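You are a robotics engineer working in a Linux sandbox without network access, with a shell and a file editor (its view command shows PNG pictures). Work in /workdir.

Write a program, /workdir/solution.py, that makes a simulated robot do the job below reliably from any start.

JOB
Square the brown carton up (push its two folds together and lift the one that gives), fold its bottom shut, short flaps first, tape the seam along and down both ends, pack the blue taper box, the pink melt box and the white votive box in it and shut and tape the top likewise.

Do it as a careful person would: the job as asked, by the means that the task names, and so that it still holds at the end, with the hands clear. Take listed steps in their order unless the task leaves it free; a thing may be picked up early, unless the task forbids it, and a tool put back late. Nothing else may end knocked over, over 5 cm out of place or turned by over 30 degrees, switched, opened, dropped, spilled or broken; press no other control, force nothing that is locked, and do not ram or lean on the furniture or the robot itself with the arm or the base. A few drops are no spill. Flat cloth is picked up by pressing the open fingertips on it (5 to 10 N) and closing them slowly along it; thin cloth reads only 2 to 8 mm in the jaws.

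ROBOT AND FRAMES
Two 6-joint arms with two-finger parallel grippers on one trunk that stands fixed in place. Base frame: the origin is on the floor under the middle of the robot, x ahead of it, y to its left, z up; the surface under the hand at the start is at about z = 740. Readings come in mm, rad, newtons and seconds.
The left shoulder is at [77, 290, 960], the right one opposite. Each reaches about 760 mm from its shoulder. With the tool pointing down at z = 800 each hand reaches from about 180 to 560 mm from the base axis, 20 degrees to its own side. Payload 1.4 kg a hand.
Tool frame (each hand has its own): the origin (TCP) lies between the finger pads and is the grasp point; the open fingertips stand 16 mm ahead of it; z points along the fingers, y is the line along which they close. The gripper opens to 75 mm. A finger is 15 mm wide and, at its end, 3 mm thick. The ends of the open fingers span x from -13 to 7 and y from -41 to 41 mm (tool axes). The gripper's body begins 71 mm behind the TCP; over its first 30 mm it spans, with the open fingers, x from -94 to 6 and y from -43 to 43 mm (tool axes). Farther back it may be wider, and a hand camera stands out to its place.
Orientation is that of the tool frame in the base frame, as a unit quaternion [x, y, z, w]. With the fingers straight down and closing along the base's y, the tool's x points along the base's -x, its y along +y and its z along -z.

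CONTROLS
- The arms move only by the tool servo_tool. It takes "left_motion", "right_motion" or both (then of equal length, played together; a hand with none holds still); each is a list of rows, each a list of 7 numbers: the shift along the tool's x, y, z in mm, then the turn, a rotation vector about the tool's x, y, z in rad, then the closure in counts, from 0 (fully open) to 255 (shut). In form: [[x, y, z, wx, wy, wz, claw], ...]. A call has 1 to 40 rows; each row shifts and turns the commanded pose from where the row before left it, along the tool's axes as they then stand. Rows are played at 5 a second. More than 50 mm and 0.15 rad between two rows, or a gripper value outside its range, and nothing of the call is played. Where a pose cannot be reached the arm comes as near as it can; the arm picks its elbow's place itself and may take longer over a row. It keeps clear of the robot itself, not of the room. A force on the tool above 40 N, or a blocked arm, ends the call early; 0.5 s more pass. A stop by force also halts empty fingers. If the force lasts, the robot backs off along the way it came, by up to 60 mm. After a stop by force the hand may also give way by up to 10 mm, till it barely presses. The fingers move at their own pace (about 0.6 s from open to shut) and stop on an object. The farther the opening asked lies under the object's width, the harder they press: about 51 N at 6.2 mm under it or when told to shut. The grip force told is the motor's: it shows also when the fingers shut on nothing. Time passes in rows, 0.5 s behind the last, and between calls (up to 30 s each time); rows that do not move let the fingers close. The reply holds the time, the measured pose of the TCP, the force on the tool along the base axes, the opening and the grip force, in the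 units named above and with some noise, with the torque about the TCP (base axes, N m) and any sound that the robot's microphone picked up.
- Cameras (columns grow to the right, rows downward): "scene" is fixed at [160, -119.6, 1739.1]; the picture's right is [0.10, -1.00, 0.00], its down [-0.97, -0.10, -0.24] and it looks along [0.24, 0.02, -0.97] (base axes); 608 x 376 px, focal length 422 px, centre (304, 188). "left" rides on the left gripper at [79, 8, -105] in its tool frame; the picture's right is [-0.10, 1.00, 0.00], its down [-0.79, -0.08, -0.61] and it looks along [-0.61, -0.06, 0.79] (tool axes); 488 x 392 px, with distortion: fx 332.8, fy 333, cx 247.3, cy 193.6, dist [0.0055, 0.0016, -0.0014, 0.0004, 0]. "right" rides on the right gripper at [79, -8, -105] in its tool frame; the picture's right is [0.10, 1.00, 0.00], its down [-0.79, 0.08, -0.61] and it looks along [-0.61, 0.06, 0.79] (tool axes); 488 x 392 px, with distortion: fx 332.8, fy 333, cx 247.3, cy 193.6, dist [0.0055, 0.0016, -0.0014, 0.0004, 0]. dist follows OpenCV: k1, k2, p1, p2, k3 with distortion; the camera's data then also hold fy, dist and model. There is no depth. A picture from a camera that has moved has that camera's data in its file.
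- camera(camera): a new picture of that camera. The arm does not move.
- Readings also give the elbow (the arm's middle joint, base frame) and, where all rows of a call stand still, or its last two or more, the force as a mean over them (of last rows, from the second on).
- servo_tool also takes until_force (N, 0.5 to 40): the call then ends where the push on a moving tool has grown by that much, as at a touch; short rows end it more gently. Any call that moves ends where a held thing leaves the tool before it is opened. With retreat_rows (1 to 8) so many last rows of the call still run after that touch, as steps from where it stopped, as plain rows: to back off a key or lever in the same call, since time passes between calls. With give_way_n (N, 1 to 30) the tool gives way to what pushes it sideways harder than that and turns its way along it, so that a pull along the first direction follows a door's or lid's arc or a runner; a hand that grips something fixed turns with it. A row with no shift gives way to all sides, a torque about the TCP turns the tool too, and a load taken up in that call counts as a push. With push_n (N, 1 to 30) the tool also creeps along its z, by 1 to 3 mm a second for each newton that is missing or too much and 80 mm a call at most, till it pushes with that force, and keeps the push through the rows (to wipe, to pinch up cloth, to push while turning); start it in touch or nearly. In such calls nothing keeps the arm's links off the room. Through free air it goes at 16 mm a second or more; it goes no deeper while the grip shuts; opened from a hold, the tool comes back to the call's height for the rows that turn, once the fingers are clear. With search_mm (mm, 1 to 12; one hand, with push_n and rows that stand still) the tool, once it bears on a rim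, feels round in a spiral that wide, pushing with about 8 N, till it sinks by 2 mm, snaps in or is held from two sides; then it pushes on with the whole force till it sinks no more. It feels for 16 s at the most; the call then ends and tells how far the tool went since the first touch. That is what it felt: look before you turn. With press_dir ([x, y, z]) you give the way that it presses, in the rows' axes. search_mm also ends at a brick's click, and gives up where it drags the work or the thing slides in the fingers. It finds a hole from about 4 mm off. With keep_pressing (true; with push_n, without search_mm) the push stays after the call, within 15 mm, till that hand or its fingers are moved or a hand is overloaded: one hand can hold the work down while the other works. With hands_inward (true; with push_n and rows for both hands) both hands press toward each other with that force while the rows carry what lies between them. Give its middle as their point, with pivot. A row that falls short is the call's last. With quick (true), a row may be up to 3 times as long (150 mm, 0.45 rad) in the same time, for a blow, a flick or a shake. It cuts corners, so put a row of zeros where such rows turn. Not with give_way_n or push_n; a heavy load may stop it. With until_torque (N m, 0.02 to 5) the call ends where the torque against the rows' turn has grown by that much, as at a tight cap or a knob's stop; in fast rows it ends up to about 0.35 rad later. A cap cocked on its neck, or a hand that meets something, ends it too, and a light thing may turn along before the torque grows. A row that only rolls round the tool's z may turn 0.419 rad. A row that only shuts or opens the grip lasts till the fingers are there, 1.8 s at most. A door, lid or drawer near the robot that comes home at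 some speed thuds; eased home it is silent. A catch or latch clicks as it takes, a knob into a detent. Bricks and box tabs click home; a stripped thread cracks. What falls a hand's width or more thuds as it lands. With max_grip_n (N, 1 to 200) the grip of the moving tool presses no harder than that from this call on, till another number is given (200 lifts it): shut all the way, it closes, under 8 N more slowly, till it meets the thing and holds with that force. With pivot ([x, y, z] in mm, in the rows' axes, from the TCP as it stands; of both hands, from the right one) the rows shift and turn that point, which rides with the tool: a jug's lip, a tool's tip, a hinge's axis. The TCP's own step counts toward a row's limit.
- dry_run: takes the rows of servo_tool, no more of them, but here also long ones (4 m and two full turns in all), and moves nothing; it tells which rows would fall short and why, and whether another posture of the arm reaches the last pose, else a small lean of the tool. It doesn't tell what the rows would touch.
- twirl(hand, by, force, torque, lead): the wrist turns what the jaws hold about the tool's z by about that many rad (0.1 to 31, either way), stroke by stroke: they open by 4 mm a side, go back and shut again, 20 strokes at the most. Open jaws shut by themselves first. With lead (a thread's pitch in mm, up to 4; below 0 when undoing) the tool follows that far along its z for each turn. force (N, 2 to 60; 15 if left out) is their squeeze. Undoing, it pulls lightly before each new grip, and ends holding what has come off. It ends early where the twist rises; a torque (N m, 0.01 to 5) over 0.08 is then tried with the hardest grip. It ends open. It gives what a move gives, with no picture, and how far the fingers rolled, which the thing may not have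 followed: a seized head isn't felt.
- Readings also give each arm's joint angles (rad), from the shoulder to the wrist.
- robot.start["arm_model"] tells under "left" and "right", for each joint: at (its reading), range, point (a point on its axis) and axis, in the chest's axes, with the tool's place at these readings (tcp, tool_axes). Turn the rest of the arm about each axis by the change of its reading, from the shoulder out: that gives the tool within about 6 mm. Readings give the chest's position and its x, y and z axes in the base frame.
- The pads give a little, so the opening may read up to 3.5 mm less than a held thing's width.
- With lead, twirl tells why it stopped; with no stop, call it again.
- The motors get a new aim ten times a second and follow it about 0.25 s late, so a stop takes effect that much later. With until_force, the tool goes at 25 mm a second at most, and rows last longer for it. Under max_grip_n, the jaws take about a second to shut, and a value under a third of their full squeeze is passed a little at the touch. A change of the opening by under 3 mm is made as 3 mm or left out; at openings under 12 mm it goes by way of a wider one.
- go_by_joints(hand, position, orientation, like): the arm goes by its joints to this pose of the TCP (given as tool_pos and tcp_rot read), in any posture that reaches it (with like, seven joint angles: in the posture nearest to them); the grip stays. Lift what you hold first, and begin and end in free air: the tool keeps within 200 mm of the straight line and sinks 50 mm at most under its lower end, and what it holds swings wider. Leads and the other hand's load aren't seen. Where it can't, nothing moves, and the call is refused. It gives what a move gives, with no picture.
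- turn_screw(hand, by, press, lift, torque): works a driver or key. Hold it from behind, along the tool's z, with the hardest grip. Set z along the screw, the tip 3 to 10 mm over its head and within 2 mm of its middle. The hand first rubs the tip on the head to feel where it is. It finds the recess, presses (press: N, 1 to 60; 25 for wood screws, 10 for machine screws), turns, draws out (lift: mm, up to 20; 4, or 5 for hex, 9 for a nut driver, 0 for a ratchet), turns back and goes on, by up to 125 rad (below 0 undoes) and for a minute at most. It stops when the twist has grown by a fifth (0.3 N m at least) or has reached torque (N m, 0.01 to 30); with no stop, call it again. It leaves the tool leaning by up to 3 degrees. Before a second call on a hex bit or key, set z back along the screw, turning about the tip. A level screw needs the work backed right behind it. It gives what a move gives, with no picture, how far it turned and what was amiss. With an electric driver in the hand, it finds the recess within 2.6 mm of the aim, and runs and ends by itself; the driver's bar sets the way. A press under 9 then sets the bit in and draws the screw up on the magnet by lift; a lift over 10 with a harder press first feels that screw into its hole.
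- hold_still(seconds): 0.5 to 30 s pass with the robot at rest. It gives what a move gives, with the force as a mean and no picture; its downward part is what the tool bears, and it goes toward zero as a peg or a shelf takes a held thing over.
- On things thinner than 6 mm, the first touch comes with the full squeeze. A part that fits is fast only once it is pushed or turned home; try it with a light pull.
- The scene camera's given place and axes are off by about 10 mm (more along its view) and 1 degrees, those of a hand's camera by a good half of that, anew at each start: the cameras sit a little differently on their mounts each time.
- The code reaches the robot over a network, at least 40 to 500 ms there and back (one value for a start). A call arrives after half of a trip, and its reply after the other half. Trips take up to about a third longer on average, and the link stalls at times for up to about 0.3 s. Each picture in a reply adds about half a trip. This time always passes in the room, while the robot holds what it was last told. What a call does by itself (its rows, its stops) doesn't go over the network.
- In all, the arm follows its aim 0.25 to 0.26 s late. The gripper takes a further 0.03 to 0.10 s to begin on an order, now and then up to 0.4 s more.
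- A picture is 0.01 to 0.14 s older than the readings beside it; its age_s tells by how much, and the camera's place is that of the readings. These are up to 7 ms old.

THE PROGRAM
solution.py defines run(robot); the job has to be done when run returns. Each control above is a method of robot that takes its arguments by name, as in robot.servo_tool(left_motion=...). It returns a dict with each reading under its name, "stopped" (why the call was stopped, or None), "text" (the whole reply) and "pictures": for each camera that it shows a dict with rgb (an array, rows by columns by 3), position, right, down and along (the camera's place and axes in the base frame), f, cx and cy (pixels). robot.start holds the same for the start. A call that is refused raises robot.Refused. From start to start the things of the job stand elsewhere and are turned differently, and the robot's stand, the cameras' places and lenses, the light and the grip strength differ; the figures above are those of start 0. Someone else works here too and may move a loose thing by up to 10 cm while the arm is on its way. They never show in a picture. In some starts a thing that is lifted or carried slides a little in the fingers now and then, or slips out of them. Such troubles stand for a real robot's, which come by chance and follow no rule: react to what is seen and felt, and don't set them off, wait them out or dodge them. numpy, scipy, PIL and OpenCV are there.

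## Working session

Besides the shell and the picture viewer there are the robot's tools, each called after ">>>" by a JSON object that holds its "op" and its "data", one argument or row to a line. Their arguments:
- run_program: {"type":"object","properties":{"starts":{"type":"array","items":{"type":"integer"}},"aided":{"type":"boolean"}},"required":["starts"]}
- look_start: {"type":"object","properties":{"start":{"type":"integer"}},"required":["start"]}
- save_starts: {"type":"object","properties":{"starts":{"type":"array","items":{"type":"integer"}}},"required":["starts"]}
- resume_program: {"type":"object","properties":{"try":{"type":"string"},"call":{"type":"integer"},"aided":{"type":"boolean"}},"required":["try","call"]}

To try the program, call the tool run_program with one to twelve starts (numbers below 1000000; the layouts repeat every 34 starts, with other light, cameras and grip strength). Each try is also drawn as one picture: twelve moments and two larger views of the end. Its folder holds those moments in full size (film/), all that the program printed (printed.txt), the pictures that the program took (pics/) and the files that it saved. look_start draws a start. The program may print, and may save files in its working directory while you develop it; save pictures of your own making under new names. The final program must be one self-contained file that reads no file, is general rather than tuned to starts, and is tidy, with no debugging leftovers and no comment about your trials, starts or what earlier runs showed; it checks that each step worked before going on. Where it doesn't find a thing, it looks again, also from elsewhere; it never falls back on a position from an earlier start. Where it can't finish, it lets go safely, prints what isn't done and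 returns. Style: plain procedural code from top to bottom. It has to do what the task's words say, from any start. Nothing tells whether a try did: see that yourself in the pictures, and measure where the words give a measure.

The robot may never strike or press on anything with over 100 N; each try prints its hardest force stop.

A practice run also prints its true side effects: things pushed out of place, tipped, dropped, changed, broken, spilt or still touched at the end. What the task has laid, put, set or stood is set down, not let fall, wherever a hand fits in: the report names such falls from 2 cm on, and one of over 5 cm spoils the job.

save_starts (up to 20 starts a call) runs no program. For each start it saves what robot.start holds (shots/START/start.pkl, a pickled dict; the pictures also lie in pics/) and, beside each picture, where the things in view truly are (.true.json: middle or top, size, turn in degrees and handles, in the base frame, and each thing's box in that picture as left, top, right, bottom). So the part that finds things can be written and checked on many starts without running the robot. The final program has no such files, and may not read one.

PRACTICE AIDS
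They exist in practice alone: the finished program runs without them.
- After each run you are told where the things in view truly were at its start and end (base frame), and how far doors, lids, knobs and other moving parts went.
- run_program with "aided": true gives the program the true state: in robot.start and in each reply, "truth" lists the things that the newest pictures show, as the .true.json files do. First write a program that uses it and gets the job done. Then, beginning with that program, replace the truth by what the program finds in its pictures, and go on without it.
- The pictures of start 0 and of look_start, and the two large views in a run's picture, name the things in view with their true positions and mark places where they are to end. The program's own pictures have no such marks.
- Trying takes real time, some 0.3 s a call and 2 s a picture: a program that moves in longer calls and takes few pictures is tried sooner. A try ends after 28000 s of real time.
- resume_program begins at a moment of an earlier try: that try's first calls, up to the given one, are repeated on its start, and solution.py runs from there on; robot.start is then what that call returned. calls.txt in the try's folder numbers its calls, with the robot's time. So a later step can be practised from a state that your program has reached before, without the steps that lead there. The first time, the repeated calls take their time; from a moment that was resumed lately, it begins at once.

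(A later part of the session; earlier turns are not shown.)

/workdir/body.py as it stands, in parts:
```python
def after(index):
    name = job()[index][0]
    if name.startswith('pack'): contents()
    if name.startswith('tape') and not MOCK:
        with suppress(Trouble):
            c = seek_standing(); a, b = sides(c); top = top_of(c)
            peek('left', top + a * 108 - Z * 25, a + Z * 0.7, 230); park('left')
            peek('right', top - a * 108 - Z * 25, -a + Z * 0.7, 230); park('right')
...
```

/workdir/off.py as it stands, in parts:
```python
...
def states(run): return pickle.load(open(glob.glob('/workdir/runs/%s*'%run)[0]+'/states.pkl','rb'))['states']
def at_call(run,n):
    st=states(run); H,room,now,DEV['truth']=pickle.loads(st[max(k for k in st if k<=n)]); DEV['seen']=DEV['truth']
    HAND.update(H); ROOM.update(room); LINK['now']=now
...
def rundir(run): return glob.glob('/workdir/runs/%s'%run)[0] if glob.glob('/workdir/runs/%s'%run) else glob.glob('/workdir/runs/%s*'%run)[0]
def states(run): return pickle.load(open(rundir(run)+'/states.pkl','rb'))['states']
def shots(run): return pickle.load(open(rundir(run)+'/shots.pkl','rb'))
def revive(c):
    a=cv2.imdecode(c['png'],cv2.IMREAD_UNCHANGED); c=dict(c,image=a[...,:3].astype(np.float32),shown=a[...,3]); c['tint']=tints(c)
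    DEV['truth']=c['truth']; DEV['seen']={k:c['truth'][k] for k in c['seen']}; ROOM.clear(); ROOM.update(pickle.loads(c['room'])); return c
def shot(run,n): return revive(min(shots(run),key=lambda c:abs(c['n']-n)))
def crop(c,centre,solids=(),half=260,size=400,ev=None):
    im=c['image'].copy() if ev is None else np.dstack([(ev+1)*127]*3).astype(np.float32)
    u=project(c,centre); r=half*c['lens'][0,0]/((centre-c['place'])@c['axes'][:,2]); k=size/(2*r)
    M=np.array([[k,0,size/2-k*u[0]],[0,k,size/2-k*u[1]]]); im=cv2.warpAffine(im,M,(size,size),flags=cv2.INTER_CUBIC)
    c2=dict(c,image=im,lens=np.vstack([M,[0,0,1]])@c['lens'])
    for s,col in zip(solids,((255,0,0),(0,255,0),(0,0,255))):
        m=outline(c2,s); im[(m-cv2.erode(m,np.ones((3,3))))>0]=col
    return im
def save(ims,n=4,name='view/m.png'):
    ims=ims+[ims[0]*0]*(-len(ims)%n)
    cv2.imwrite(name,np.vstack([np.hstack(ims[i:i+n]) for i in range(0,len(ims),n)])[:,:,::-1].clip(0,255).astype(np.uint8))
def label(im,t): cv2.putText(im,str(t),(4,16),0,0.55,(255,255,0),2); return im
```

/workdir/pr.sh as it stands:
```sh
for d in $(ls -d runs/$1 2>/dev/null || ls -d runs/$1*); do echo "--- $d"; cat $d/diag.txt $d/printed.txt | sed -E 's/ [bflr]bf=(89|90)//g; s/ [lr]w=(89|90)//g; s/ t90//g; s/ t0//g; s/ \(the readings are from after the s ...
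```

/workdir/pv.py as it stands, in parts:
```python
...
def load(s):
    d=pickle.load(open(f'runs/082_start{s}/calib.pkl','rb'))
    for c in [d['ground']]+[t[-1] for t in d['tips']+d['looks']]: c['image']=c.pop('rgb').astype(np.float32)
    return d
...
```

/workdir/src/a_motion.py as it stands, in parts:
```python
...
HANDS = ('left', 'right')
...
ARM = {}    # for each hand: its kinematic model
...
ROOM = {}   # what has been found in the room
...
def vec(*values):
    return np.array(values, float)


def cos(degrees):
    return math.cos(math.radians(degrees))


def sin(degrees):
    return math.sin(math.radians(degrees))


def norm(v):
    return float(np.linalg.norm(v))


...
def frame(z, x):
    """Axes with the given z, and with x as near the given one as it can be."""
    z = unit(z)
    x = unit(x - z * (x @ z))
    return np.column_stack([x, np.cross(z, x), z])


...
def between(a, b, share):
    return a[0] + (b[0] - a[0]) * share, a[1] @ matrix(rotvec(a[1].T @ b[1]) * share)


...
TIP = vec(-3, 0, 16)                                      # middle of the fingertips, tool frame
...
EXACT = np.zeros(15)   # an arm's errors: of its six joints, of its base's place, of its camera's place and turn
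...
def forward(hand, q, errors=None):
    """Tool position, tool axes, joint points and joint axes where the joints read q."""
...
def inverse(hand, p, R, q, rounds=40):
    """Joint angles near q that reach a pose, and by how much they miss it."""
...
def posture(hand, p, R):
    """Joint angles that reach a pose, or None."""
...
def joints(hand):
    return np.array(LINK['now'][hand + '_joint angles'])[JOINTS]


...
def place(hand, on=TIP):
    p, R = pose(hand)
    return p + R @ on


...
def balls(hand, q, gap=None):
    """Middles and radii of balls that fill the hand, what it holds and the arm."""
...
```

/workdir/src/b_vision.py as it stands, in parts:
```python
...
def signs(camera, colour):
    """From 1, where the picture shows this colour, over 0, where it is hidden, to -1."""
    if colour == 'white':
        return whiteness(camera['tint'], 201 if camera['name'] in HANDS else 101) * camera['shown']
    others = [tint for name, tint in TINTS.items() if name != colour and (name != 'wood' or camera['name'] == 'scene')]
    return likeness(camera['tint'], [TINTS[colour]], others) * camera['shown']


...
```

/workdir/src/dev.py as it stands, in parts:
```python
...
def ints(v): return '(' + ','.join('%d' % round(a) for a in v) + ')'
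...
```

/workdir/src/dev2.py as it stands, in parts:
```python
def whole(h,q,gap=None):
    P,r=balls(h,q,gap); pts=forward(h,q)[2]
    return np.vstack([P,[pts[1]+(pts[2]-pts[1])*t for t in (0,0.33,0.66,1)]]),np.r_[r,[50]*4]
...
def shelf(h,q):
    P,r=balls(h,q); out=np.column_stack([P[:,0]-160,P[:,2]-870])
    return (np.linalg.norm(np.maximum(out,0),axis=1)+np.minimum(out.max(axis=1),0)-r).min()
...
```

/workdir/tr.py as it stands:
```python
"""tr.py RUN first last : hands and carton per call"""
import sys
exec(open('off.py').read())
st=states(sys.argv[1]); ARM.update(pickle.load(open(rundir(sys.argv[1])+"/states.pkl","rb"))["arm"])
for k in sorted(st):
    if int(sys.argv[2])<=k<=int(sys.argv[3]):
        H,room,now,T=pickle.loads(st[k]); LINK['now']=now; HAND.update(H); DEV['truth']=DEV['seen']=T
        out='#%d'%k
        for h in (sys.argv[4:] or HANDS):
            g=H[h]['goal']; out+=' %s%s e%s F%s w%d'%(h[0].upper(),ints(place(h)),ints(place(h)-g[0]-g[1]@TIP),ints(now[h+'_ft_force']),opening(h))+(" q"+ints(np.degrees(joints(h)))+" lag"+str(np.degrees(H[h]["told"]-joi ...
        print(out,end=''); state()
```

```bash
cd /workdir; cat > t41.py <<'EOF'
exec(open('off.py').read())
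for run,n in (('090_start12',109),('090_start12',113),('090_start12',127),('090_start23',128)):
    at_call(run,n); ARM.update(pickle.load(open(rundir(run)+'/states.pkl','rb'))['arm'])
    for h in HANDS: ARM[h]['errors']=EXACT
    A,B=[whole(h,joints(h),0) for h in HANDS]
    D=np.linalg.norm(A[0][:,None]-B[0][None],axis=2)-A[1][:,None]-B[1][None]; i,j=np.unravel_index(D.argmin(),D.shape)
    print(run,n,'min %d'%D.min(),i,j,ints(A[0][i]),ints(B[0][j]),[ints(np.degrees(joints(h))) for h in HANDS],[ints(place(h)) for h in HANDS],'shelf',[round(shelf(h,joints(h))) for h in HANDS])
    print('  pts',[ints(p) for p in forward('left',joints('left'))[2]], [ints(p) for p in forward('right',joints('right'))[2]])
EOF
python t41.py; grep -h 'would meet' runs/090_*/diag.txt | sed -E 's/#[0-9]+ //; s/out of reach.*\(row [0-9]+//; s/; short.*//' | sort | uniq -c;  grep -h 'blocked\|passed its\|left the tool' runs/090_*/diag.txt | grep -v '^!!' | sed -E 's/#[0-9]+ //; s/stopped in row [0-9]+//; s/; the comm.*//; s/\(the read.*//' | sort | uniq -c | cut -c1-150
```

```text
090_start12 109 min 32 22 18 (353,-58,1067) (380,-177,1058) ['(51,30,91,31,108,-55)', '(21,70,28,73,70,-68)'] ['(435,-18,893)', '(561,-82,820)'] shelf [114, 72]
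  pts ['(60,300,919)', '(73,284,960)', '(156,182,1188)', '(309,-4,1113)', '(353,-58,1067)', '(349,-36,1019)'] ['(60,-300,919)', '(79,-293,960)', '(310,-204,1051)', '(545,-115,1076)', '(592,-97,1010)', '(557,-97,970)']
090_start12 113 min 38 22 18 (344,-61,1101) (380,-177,1059) ['(52,28,87,38,108,-55)', '(21,70,28,73,70,-68)'] ['(426,-21,927)', '(561,-82,820)'] shelf [115, 72]
  pts ['(60,300,919)', '(72,284,960)', '(148,188,1194)', '(302,-7,1148)', '(344,-61,1101)', '(341,-39,1053)'] ['(60,-300,919)', '(79,-293,960)', '(310,-204,1051)', '(544,-115,1077)', '(592,-97,1011)', '(557,-97,972)']
090_start12 127 min 43 9 18 (371,-98,1116) (386,-177,1043) ['(53,30,58,65,108,-56)', '(21,74,22,76,70,-68)'] ['(420,-34,1040)', '(562,-85,810)'] shelf [114, 67]
  pts ['(60,300,919)', '(72,284,960)', '(150,179,1189)', '(294,-15,1261)', '(335,-71,1213)', '(333,-49,1165)'] ['(60,-300,919)', '(79,-293,960)', '(316,-203,1033)', '(550,-115,1068)', '(596,-98,1000)', '(560,-99,962)']
090_start23 128 min 126 22 25 (205,-63,915) (202,-226,1064) ['(68,37,122,-3,111,-48)', '(28,53,75,40,67,-65)'] ['(293,-31,742)', '(481,-40,758)'] shelf [-2, 92]
  pts ['(60,300,919)', '(68,281,960)', '(126,135,1171)', '(180,-1,966)', '(205,-63,915)', '(208,-37,868)'] ['(60,-300,919)', '(78,-291,960)', '(265,-192,1118)', '(468,-86,1013)', '(516,-62,948)', '(481,-65,908)']
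      5    get_bearings:1429 right hand : the arm would meet the robot's body
      1    lift_off:378 left hand : the arm would meet the other arm
     20    pin_lower_layer:921 left hand : the arm would meet the other arm
      1    pin_lower_layer:923 left hand : the arm would meet the robot's body
      4    carry:1031  (right hand): the arm was blocked
      1    crease_flap:1122  (right hand): the held thing left the tool
      2    drag_flat:888  (right hand): the force on the tool passed its limit at 40 N 
      1    drag_flat:889  (right hand): the force on the tool passed its limit at 40 N 
      1    drag_flat:897  (left hand): the arm was blocked (hand on something outside)
      6    hook_box:1196  (left hand): the arm was blocked
      1    lay_box:1236 heard: thud |  (left hand): the held thing left the tool
      3    lift_off:378  (right hand): the force on the tool passed its limit at 40 N 
      1    pin_lower_layer:921 the left forearm leant on something, up to 12 N |  (right hand): the arm was blocked
      1    pin_lower_layer:921 the left forearm leant on something, up to 15 N |  (right hand): the arm was blocked
      1    square_up:964  (left hand): the arm was blocked
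      2    take_box:1223  (left hand): the held thing left the tool
```

```bash
cd /workdir; G='.' V='^   #|^  root' W=150 sh pr.sh 090_start7 | sed -n '/== 6/,$p' | sed 's/ root([0-9,-]*)//; s/standing  //' | head -64
```

```text
 #128 355s == 6 stand the carton up y-101
#129 s lying  (478,-59,-101,84) err(2,0,0,1) fit(50,100)
#139 s (421,-91,125,-9,916) err(2,-2,0,0) bends(0,1,-2,0) true(0,1,0,-4) fit(69,95)
 #140 388s == 7 fold the near short bottom flap y125
#141 s (421,-91,125,-9,916) err(2,-2,0,0) bends(0,1,-2,0) true(0,1,0,-4) fit(69,95)
 #155 415s == 8 crease that flap y120 bbf=-6 lw=87 rbf=88 rw=87
#157 s (400,-67,120,-3,916) err(0,-2,0,0) bends(59,0,-4,0) true(0,88,0,-7) fit(69,93)
!! #168 crease that flap: stopped in row 4 (right hand): the held thing left the tool; the comma crease_short:1483 crease_flap:1122
#173 s (395,-66,117,-3,916) err(1,-2,0,0) bends(35,1,-2,0) true(0,113,0,-4) fit(72,94)
 #184 475s == 9 fold the far short bottom flap y112 bbf=-3 lw=87 rbf=115 rw=87
#186 s (394,-67,112,-3,916) err(0,-2,0,0) bends(113,0,-2,0) true(0,115,0,-4) fit(68,94)
#196 s (415,-84,126,-3,916) err(2,-2,0,0) bends(100,0,-2,0) true(0,100,0,-4) fit(71,95)
 #211 541s == 10 crease that flap y125 bbf=-3 lbf=77 lw=87 rbf=96 rw=87
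#213 s (429,-107,125,-3,916) err(1,-2,0,0) bends(95,60,-2,0) true(77,96,0,-4) fit(66,97)
 #224 573s == 11 fold the far long bottom flap y127 bbf=-3 lbf=96 lw=87 rbf=96 rw=87
#226 s (429,-110,127,-3,916) err(1,-2,-1,0) bends(96,85,-2,0) true(96,96,0,-4) fit(68,97)
#235 s (435,-91,143,-3,916) err(1,-2,0,1) bends(94,92,-2,-2) true(94,96,0,-4) fit(67,98)
 #248 625s == 12 fold the near long bottom flap y145 bbf=-6 fbf=36 lbf=91 lw=87 rbf=96 rw=87
#250 s (405,-128,145,-3,916) err(0,-1,0,0) bends(90,88,-4,35) true(92,96,37,-7) fit(78,91)
 #262 659s == 13 tape the bottom y143 bbf=35 fbf=37 lbf=91 lw=87 rbf=96 rw=87
#264 s gun  (543,-430,6) err(6,0,0) fit(72,100)
#266 r gun  (543,-430,6) err(5,-4,0) fit(67,78)
#277 s gun  (421,-414,68) err(3,3,0) fit(49,67)
#278 s (421,-102,143,-3,916) err(1,-1,0,-1) bends(91,88,34,36) true(91,96,37,35) fit(75,93)
#335 s standing NOT FOUND at(422,-100,144,-4,90,90,90,90) fit(12,93)
#337 r (420,-100,144,-3,916) err(-3,-4,0,-2) bends(90,90,90,90) true(91,96,90,90) fit(51,51)
no peek
 #342 847s == 14 turn the carton over y144
#343 s standing NOT FOUND at(422,-101,144,-4,90,90,90,90) fit(12,93)
#345 r (420,-100,144,-3,916) err(-3,-4,0,-2) bends(90,90,90,90) true(91,96,90,90) fit(52,51)
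#357 s standing NOT FOUND at(443,-48,179,-4,90,90,90,90) fit(14,98)
#359 r (440,-47,179,-3,916) err(1,-6,0,-2) bends(90,90,90,90) true(91,96,90,90) fit(40,58)
#377 s standing NOT FOUND at(452,-50,179,-4,0,4,-2,0) fit(20,72)
#379 r (561,19,89,-3,900) err(-93,-66,-90,-1) bends(-1,-2,-3,-2) true(0,0,1,0) fit(48,45)
 #380 946s == 15 pack the blue box y-91 t93 lw=87 rbf=94 rw=87
#382 s (561,19,89,-3,900) err(-108,-69,90,0) bends(0,4,-3,0) true(0,0,1,0) fit(20,73)
!! #385 pack the blue box: the flap was missed pack:1548 bring:1416 carry:1033
#390 s standing NOT FOUND at(464,15,170,-2,0,5,-4,0) fit(19,83)
#392 r (570,79,84,-2,900) err(-109,-41,70,0) bends(1,-2,0,-4) true(0,0,1,0) fit(41,30)
!! #395 pack the blue box: the flap was missed pack:1548 bring:1416 carry:1033
#400 s (631,157,111,-2,900) err(-62,-107,85,1) bends(0,4,-4,0) true(1,20,1,0) fit(27,64)
!! #407 pack the blue box: stopped in row 29 (right hand): the arm was blocked; the commanded pos bring:1416 carry:1031 travel:466
#412 s (648,166,105,-2,900) err(-74,-100,85,2) bends(0,4,-4,0) true(1,20,1,0) fit(27,67)
!! #419 pack the blue box: stopped in row 30 (right hand): the arm was blocked; the commanded pos bring:1416 carry:1031 travel:466
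 #424 1077s == 15 GAVE UP y-80 t93
GAVE UP at 15 pack the blue box stopped in row 30 (right hand): the arm was blocked [8, 15, 15, 15, 15]
```

```bash
cd /workdir; python - <<'EOF'
exec(open('off.py').read())
ims=[]
for run,ns in (('090_start7',(335,377)),('090_start27',None),('090_start33',None)):
    S=shots(run)
    if ns is None:
        m={i:n for i,n,_ in json.load(open(rundir(run)+'/marks.json'))[:16]}
        ns=[min(c['n'] for c in S if c['n']>m[14]),max(c['n'] for c in S if c['n']<m[15] and c['name']=='scene')]
    for n in ns:
        c=shot(run,n); p=ROOM['carton']['middle']+Z*120
        ims+=[label(crop(c,p,half=220,size=300),run[9:]+' %d'%n),crop(c,p,half=220,size=300,ev=signs(c,'card'))]
save(ims,4)
EOF
python tr.py 090_start7 360 376 | cut -c1-160
```

```text
#360 L(449,69,878) e(6,-5,3) F(-3,0,2) w0 R(249,-160,999) e(-7,3,-6) F(2,0,2) w59  root(445,30,866) y179 t90 bbf=90 fbf=90 lbf=91 lw=87 rbf=95 rw=87
#361 L(449,69,878) e(6,-5,3) F(-2,0,1) w0 R(440,-180,872) e(0,-1,-3) F(-6,2,1) w0  root(445,30,866) y179 t90 bbf=90 fbf=90 lbf=91 lw=87 rbf=95 rw=87
#362 L(439,62,862) e(-2,-2,-3) F(0,0,2) w0 R(436,-169,864) e(-1,0,-1) F(-6,4,0) w0  root(445,30,866) y179 t90 bbf=90 fbf=90 lbf=91 lw=87 rbf=95 rw=87
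#363 L(436,35,815) e(-4,-4,-5) F(1,2,2) w0 R(433,-139,820) e(-5,5,0) F(-1,0,1) w0  root(445,30,866) y179 t90 bbf=90 fbf=90 lbf=91 lw=87 rbf=95 rw=87
#364 L(440,27,819) e(-1,-2,-1) F(0,5,2) w0 R(435,-130,824) e(-3,4,4) F(4,-5,-3) w0  root(447,27,867) y180 t90 bbf=90 fbf=90 lbf=91 lw=87 rbf=95 rw=87
#365 L(440,25,819) e(-1,-4,-1) F(1,15,2) w0 R(435,-129,823) e(-3,5,3) F(4,-15,-3) w0  root(447,27,867) y180 t90 bbf=90 fbf=90 lbf=91 lw=87 rbf=95 rw=87
#366 L(437,27,864) e(-4,-2,-6) F(5,10,-5) w0 R(431,-128,879) e(-7,6,9) F(-1,-10,-2) w0  root(447,30,910) y179 t86 bbf=90 fbf=90 lbf=91 lw=87 rbf=95 rw=87
#367 L(439,26,907) e(-2,-3,-8) F(0,11,-6) w0 R(434,-128,927) e(-5,6,12) F(-1,-10,-2) w0  root(448,31,953) y179 t84 bbf=90 fbf=90 lbf=91 lw=87 rbf=95 rw=87
#368 L(440,26,918) e(-1,-3,3) F(0,9,2) w0 R(438,-131,919) e(0,3,4) F(1,-5,0) w0  root(476,25,947) y-178 t93 bbf=90 fbf=90 lbf=91 lw=87 rbf=95 rw=87
#369 L(441,26,922) e(0,-3,7) F(-3,8,-2) w0 R(437,-132,920) e(-2,2,5) F(2,-9,-3) w0  root(480,25,911) y-21 t93 bbf=90 fbf=90 lbf=90 lw=87 rbf=94 rw=87
#370 L(440,27,883) e(-1,-2,3) F(-4,8,1) w0 R(435,-132,885) e(-3,2,5) F(-1,-6,1) w0  root(476,24,867) y-9 t92 bbf=90 fbf=90 lbf=90 lw=87 rbf=94 rw=87
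#371 L(445,25,859) e(4,-4,7) F(0,9,2) w0 R(431,-133,851) e(-7,1,-1) F(-4,-4,2) w0  root(487,22,856) y-96 t95 bbf=90 fbf=90 lbf=90 lw=87 rbf=94 rw=87
#372 L(441,25,852) e(0,-4,14) F(3,9,5) w0 R(436,-133,851) e(-2,0,13) F(1,-10,-1) w0  root(484,23,849) y-96 t93 bbf=90 fbf=90 lbf=90 lw=87 rbf=94 rw=87
#373 L(442,25,850) e(1,-4,30) F(-4,11,7) w0 R(439,-133,848) e(0,1,28) F(-4,-8,7) w0  root(485,24,849) y-92 t93 bbf=90 fbf=90 lbf=90 lw=87 rbf=94 rw=87
#374 L(440,29,840) e(-1,0,5) F(4,0,-2) w0 R(437,-135,839) e(-1,-1,4) F(3,-2,-2) w0  root(484,24,849) y-91 t93 bbf=90 fbf=90 lbf=90 lw=87 rbf=94 rw=87
#375 L(438,73,862) e(-3,-1,-3) F(4,0,-3) w0 R(436,-181,867) e(-1,-2,2) F(-1,0,-2) w0  root(484,24,849) y-91 t93 bbf=90 fbf=90 lbf=90 lw=87 rbf=94 rw=87
#376 L(61,599,1026) e(1,0,0) F(1,1,-2) w0 R(6,-586,1015) e(-2,7,-11) F(0,0,-3) w0  root(484,24,849) y-91 t93 bbf=90 fbf=90 lbf=90 lw=87 rbf=94 rw=87
```

View /workdir/view/m.png

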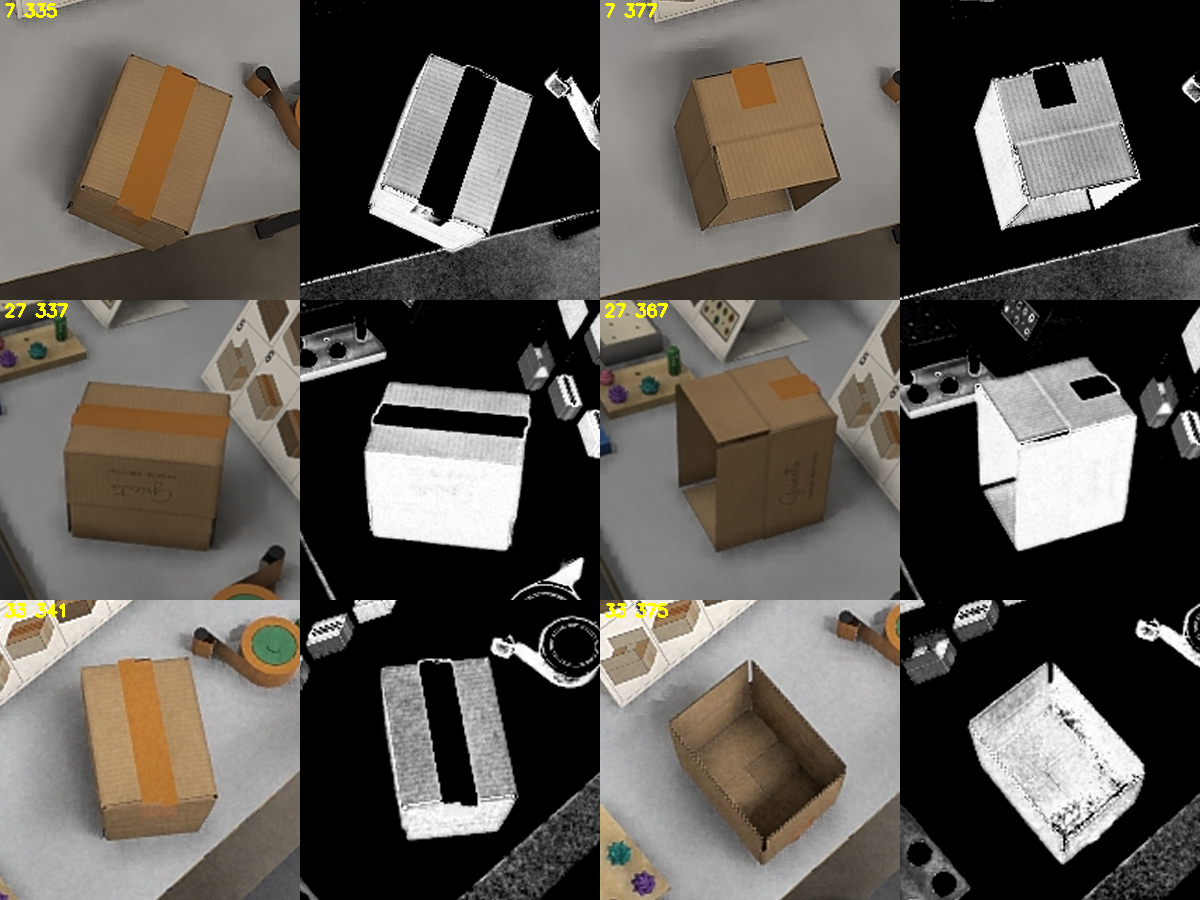

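```bash
cd /workdir; cat > t42.py <<'EOF'
exec(open('off.py').read())
for cx,cy in ((425,-50),(465,-50),(425,0),(465,0)):
  for h in HANDS:
    out='%d %d %s '%(cx,cy,h[0]); q=None
    for up,tilt,roll in ((135,25,0),(106,9,0),(175,9,0),(175,9,45),(175,9,90),(175,9,135),(175,9,180),(100,11,180),(70,15,180),(125,25,180)):
        outward=Y if h=='left' else -Y; tip=vec(cx,cy,740+up)+outward*81.5
        R=frame(-outward*cos(tilt)-Z*sin(tilt),Z*sin(roll)-X*cos(roll)); p=tip-R@TIP
        if q is None: q=posture(h,p,R)
        else:
            for s in np.linspace(0,1,12): q,m=inverse(h,*between(last,(p,R),s),q)
        last=p,R; P,r=balls(h,q,0); low=(P[:,2]-r)[8:].min()-740
        out+=' %s%s'%(ints(np.degrees(q[2:])),'!%d'%m if roll and m>1 else '') if up not in (135,) and roll not in (45,135) else ''
    print(out)
EOF
python t42.py
```

```text
425 -50 l  (112,-35,15,54) (112,-23,15,54) (124,-37,15,117)!98 (137,-57,16,117)!427 (132,-60,17,117)!408 (132,-51,20,117)!380 (135,-16,29,117)!341
425 -50 r  (92,44,9,-10) (91,55,9,-10) (103,50,9,73) (118,47,9,117)!166 (120,30,11,117)!179 (122,21,15,117)!195 (125,29,25,117)!219
465 -50 l  (99,-24,14,52) (100,-14,14,52) (112,-28,14,117)!88 (127,-45,15,117)!416 (123,-48,16,117)!397 (122,-38,19,117)!369 (124,-6,28,117)!332
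465 -50 r  (78,51,9,-9) (76,61,9,-9) (90,55,9,74) (107,51,9,117)!172 (110,35,11,117)!183 (111,26,15,117)!198 (114,33,25,117)!219
425 0 l  (108,-7,10,31) (107,5,10,31) (120,-6,10,117)!8 (137,-18,10,117)!335 (134,-26,12,117)!321 (132,-21,16,117)!303 (132,5,26,117)!285
425 0 r  (108,-7,10,31) (108,5,10,31) (120,-6,10,117)!8 (137,-19,10,117)!336 (134,-27,12,117)!321 (132,-22,16,117)!303 (132,5,26,117)!286
465 0 l  (95,3,10,29) (94,14,10,29) (107,3,10,117) (126,-9,10,117)!325 (124,-15,12,117)!312 (121,-11,16,117)!295 (121,12,26,117)!279
465 0 r  (95,3,10,29) (94,14,10,29) (107,3,10,117) (126,-9,10,117)!326 (124,-16,12,117)!313 (121,-11,16,117)!296 (121,12,26,117)!280
```

```bash
cd /workdir; G='.' V='^   #|^  root' W=160 sh pr.sh 090_start33 | sed -n '/== 15/,$p' | sed 's/ root([0-9,-]*)//; s/standing  //' | head -40; python tr.py 090_start33 468 488 right | cut -c1-130;  python - <<'EOF'
exec(open('off.py').read())
ims=[]
for n in (405,432,458,468,482,493):
    c=min([c for c in shots('090_start33') if c['name']=='scene'],key=lambda c:abs(c['n']-n)); c=revive(c); p=ROOM['carton']['middle']+Z*90
    ims+=[label(crop(c,p,half=190,size=380),c['n'])]
save(ims,3)
EOF
```

```text
 #376 984s == 15 pack the blue box y-3
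#377 s (409,-51,177,3,842) err(1,2,1,-3) bends(0,0,2,0) true(0,0,1,1) fit(64,100)
#386 s (408,-23,50,3,842) err(1,3,1,-2) bends(0,0,1,0) true(0,0,1,2) fit(70,100)
#388 l box  blue (310,534,270) err(1,-2,1) fit(53,100)
    contents [('b', '(-5,-8,747,774,1,0)'), ('p', '(237,338,740,774,42,0)'), ('w', '(128,247,740,780,42,0)')] (411,-24) 49
 #401 1049s == 16 pack the pink box y49 lw=87 rw=87
#403 s (411,-24,49,3,844) err(1,3,0,-1) bends(0,0,0,0) true(0,0,1,-1) fit(32,100)
#405 l box  pink (312,377,271) err(0,-4,0) fit(83,100)
    contents [('b', '(-5,-8,747,774,1,0)'), ('p', '(-37,-5,773,808,89,0)'), ('w', '(128,247,740,780,42,0)')] (411,-24) 49
 #417 1092s == 17 pack the white box y49 lw=87 rw=87
#419 s (411,-24,49,3,844) err(1,2,0,0) bends(0,0,0,0) true(0,0,1,-1) fit(24,100)
#421 l box NOT FOUND at(281,113,90) fit(95,5)
#423 s box  white (309,235,91) err(-1,4,-1) fit(89,100)
#425 l box NOT FOUND at(281,299,89) fit(97,-29)
#427 s box  white (309,235,91) err(-1,4,-1) fit(89,100)
#429 l box NOT FOUND at(279,108,90) fit(95,5)
#431 s box  white (309,235,91) err(-1,4,-1) fit(89,100)
#433 l box  white (309,235,91) err(-4,1,-1) fit(88,54)
    contents [('b', '(-5,-8,747,774,1,0)'), ('p', '(-44,-9,773,808,-83,0)'), ('w', '(12,1,773,814,-89,0)')] (411,-24) 49
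 #445 1176s == 18 turn the carton round y49 lw=87 rw=87
#447 s standing NOT FOUND at(412,-22,49,2,0,0,0,0) fit(15,100)
#449 r (411,-24,49,3,844) err(-6,3,3,0) bends(2,0,0,0) true(0,0,1,-1) fit(56,52)
#458 s standing NOT FOUND at(416,-84,125,2,0,0,0,0) fit(4,100)
#460 r (415,-87,125,3,844) err(-2,1,0,0) bends(2,2,0,4) true(0,0,0,-1) fit(61,63)
 #461 1224s == 19 fold the near short top flap y125 lw=87 rw=87
#463 s standing NOT FOUND at(416,-85,125,2,0,0,0,0) fit(5,100)
#465 r (415,-87,125,3,844) err(-2,1,0,0) bends(2,2,0,4) true(0,0,0,-1) fit(61,63)
 #479 1261s == 20 crease that flap y125 lw=87 rtf=62 rw=87
#481 s (415,-87,125,3,842) err(1,2,0,0) bends(60,0,0,0) true(0,63,0,-1) fit(24,100)
!! #488 crease that flap: the fingers did not get astride the wall crease_short:1483 crease_flap:1119
#493 s (410,-79,124,3,842) err(2,2,-1,0) bends(60,0,0,0) true(0,75,0,-1) fit(26,100)
!! #503 crease that flap: the flap at the near end did not give crease_short:1483 crease_flap:1125
#508 s (409,-77,122,3,842) err(0,2,0,0) bends(60,0,0,0) true(0,87,0,-1) fit(26,100)
!! #518 crease that flap: the flap at the near end did not give crease_short:1483 crease_flap:1125
 #523 1366s == 20 GAVE UP y122
GAVE UP at 20 crease that flap the flap at the near end did not give [20, 20, 20]
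#468 R(335,23,912) e(1,-2,-2) F(-2,2,7) w0  root(354,-134,793) y125 t90 bbf=89 fbf=90 lbf=89 lw=87 rbf=89 rtf=2 rw=87
#469 R(347,6,908) e(2,-4,-3) F(-7,0,7) w0  root(354,-134,792) y125 t90 bbf=89 fbf=90 lbf=89 lw=87 rbf=89 rtf=18 rw=87
#470 R(358,-8,900) e(3,-5,-5) F(-6,0,4) w0  root(354,-134,792) y125 t90 bbf=89 fbf=90 lbf=89 lw=87 rbf=89 rtf=33 rw=87
#471 R(370,-25,881) e(5,-9,-15) F(-7,1,3) w0  root(354,-134,792) y125 t90 bbf=89 fbf=90 lbf=89 lw=87 rbf=89 rtf=54 rw=87
#472 R(375,-31,868) e(2,-5,-14) F(-4,1,4) w0  root(354,-134,792) y125 t90 bbf=89 fbf=90 lbf=89 lw=87 rbf=89 rtf=66 rw=87
#473 R(376,-33,856) e(-2,-1,-10) F(-1,1,5) w0  root(354,-134,792) y125 t90 bbf=90 fbf=90 lbf=89 lw=87 rbf=89 rtf=76 rw=87
#474 R(374,-33,831) e(-2,0,-17) F(6,4,3) w0  root(354,-134,792) y125 t90 bbf=90 fbf=90 lbf=89 lw=87 rbf=89 rtf=108 rw=87
#475 R(374,-33,830) e(-2,0,-10) F(4,3,7) w0  root(354,-134,792) y125 t90 bbf=90 fbf=90 lbf=89 lw=87 rbf=89 rtf=108 rw=87
#476 R(373,-32,829) e(-2,1,-1) F(5,1,10) w0  root(354,-134,792) y125 t90 bbf=90 fbf=90 lbf=89 lw=87 rbf=89 rtf=109 rw=87
#477 R(373,-32,829) e(-3,1,5) F(5,2,9) w0  root(354,-134,792) y125 t90 bbf=90 fbf=90 lbf=89 lw=87 rbf=89 rtf=109 rw=87
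#478 R(366,-22,943) e(0,-1,-1) F(0,-1,-3) w0  root(354,-134,792) y125 t90 bbf=90 fbf=90 lbf=89 lw=87 rbf=89 rtf=62 rw=87
#479 R(365,-23,944) e(-1,-2,-1) F(1,0,-3) w0  root(354,-134,792) y125 t90 bbf=90 fbf=90 lbf=89 lw=87 rbf=89 rtf=62 rw=87
#480 R(7,-597,1026) e(-1,-3,0) F(0,-4,3) w0  root(354,-134,792) y125 t90 bbf=90 fbf=90 lbf=89 lw=87 rbf=89 rtf=62 rw=87
#481 R(7,-597,1026) e(-1,-3,0) F(0,-4,3) w0  root(354,-134,792) y125 t90 bbf=90 fbf=90 lbf=89 lw=87 rbf=89 rtf=62 rw=87
#482 R(326,-33,935) e(-5,3,0) F(-6,-5,-2) w58  root(354,-134,792) y125 t90 bbf=90 fbf=90 lbf=89 lw=87 rbf=89 rtf=62 rw=87
#483 R(331,-36,886) e(0,0,-3) F(-2,1,0) w58  root(354,-134,792) y125 t90 bbf=90 fbf=90 lbf=89 lw=87 rbf=89 rtf=62 rw=87
#484 R(331,-38,862) e(0,-3,-5) F(0,0,3) w58  root(354,-134,792) y125 t90 bbf=90 fbf=90 lbf=89 lw=87 rbf=89 rtf=67 rw=87
#485 R(330,-37,838) e(-1,-1,-10) F(0,0,4) w58  root(354,-134,792) y125 t90 bbf=90 fbf=90 lbf=89 lw=87 rbf=89 rtf=96 rw=87
#486 R(330,-36,828) e(-1,0,0) F(-1,1,11) w58  root(354,-134,792) y125 t90 bbf=90 fbf=90 lbf=89 lw=87 rbf=89 rtf=108 rw=87
#487 R(332,-38,826) e(0,-1,17) F(2,6,21) w49  root(353,-133,792) y125 t90 bbf=90 fbf=90 lbf=89 lw=87 rbf=89 rtf=109 rw=87
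#488 R(332,-40,825) e(1,-3,29) F(0,4,24) w43  root(353,-133,792) y125 t90 bbf=90 fbf=90 lbf=89 lw=87 rbf=89 rtf=109 rw=87
```

View /workdir/view/m.png

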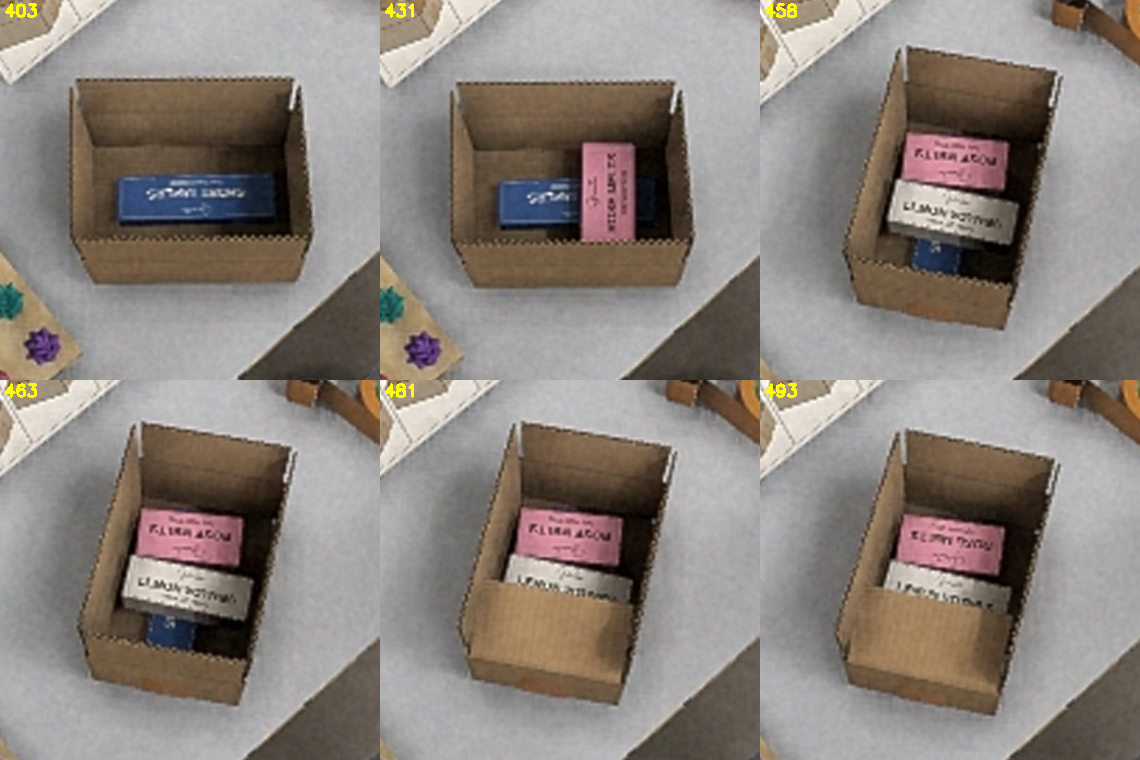

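```bash
cd /workdir; python tr.py 090_start27 107 113 | cut -c1-130; G='white|!!|#9[0-9]|#8' W=140 sh pr.sh 090_start4 | tail -12; Q=1 python tr.py 090_start4 70 84 left | cut -c1-110; grep -l 'get_bearings.*body' runs/090*/diag.txt; python - <<'EOF'
exec(open('off.py').read())
ims=[]
for run,n in (('090_start33',421),('090_start33',433)):
    c=shot(run,n); ims+=[cv2.resize(c['image'],(360,290)),cv2.resize(np.dstack([(signs(c,'white')+1)*127]*3).astype(np.float32),(360,290))]
for n in (66,100):
    c=revive(min([c for c in shots('090_start4') if c['name']=='scene'],key=lambda c:abs(c['n']-n))); ims.append(label(crop(c,vec(600,330,740),half=260,size=360)[35:325],c['n']))
save(ims,3)
EOF
```

```text
#107 L(336,-64,739) e(-9,1,-2) F(-4,-1,15) w0 R(395,-331,737) e(-1,-1,-1) F(1,-2,5) w0  root(463,-56,742) y-92 t0
#108 L(337,-63,739) e(-7,3,-2) F(-2,0,14) w0 R(399,-303,742) e(2,3,2) F(3,-6,-2) w0  root(465,-53,742) y-91 t0
#109 L(338,-62,739) e(-6,3,-2) F(-2,1,15) w0 R(400,-297,780) e(3,0,-1) F(0,-6,-3) w0  root(465,-52,742) y-91 t0 lw=14 rw=14
#110 L(337,-62,738) e(-8,3,-3) F(-2,3,20) w0 R(393,-254,823) e(-3,13,5) F(1,0,-2) w0  root(465,-51,742) y-91 t0
#111 L(336,-63,738) e(-8,3,-3) F(-2,3,20) w0 R(394,-222,853) e(-2,9,5) F(3,-1,-2) w0  root(465,-51,742) y-91 t0
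#112 L(336,-63,738) e(-8,3,-3) F(-4,4,20) w0 R(394,-181,871) e(-2,9,4) F(5,-3,-1) w0  root(466,-52,742) y-91 t0
#113 L(337,-63,738) e(-8,3,-3) F(-4,4,20) w0 R(394,-136,874) e(-2,7,2) F(5,-1,-2) w0  root(466,-52,742) y-91 t0
--- runs/090_start4
#41 s box  white (728,294,238) err(0,5,0) fit(87,100)
!! #73 put a box aside: stopped in row 29 (left hand): the arm was blocked; the commanded pose take_box:1211 hook_box:1196 travel:466
   #82 hook_box:1196 stopped in row 30 (left hand): the arm was blocked
!! #84 put a box aside: stopped in row 30 (left hand): the arm was blocked; the commanded pose take_box:1211 hook_box:1196 travel:466
#92 s box  white (652,303,222) err(0,5,0) fit(88,100)
   #93 hook_box:1196 stopped in row 27 (left hand): the arm was blocked
   #97 hook_box:1196 stopped in row 27 (left hand): the arm was blocked
!! #99 put a box aside: stopped in row 27 (left hand): the arm was blocked; the commanded pose take_box:1211 hook_box:1196 travel:466
#70 L(59,598,1030) e(-1,0,4) F(1,3,3) w0 q(-86,-5,94,74,95,4) lag[-0.4 -1.   1.4  1.   0.6 -2. ]  root(513,-79
#73 L(755,266,828) e(1,0,2) F(7,0,-1) w0 q(0,79,24,36,93,91) lag[ 0.  -2.1  2.  -1.8  0.   0. ]  root(513,-79,
#76 L(757,265,965) e(2,0,27) F(-2,0,-1) w0 q(1,69,19,43,93,92) lag[ 0.4 -1.8  1.5  0.3  1.1  0.8]  root(513,-7
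#77 L(56,592,1023) e(-4,-7,-3) F(1,2,0) w0 q(-86,-5,96,74,95,3) lag[-0.1 -0.3 -0.6  1.1  0.3 -1.3]  root(513,-
#80 L(754,266,819) e(1,0,3) F(6,0,0) w0 q(0,79,25,36,93,91) lag[ 0.  -0.5  0.8 -0.5 -0.1  0.1]  root(513,-79,7
#81 L(59,601,1026) e(-1,2,0) F(1,4,3) w0 q(-86,-4,94,74,95,4) lag[-0.4 -1.4  0.9  1.6  0.7 -1.9]  root(513,-79
#84 L(756,266,822) e(-1,0,-4) F(7,0,-1) w0 q(0,80,24,35,92,91) lag[ 0.  -1.9  1.9 -1.4  0.   0. ]  root(513,-7
runs/090_start0/diag.txt
runs/090_start26/diag.txt
runs/090_start27/diag.txt
runs/090_start31/diag.txt
runs/090_start33/diag.txt
```

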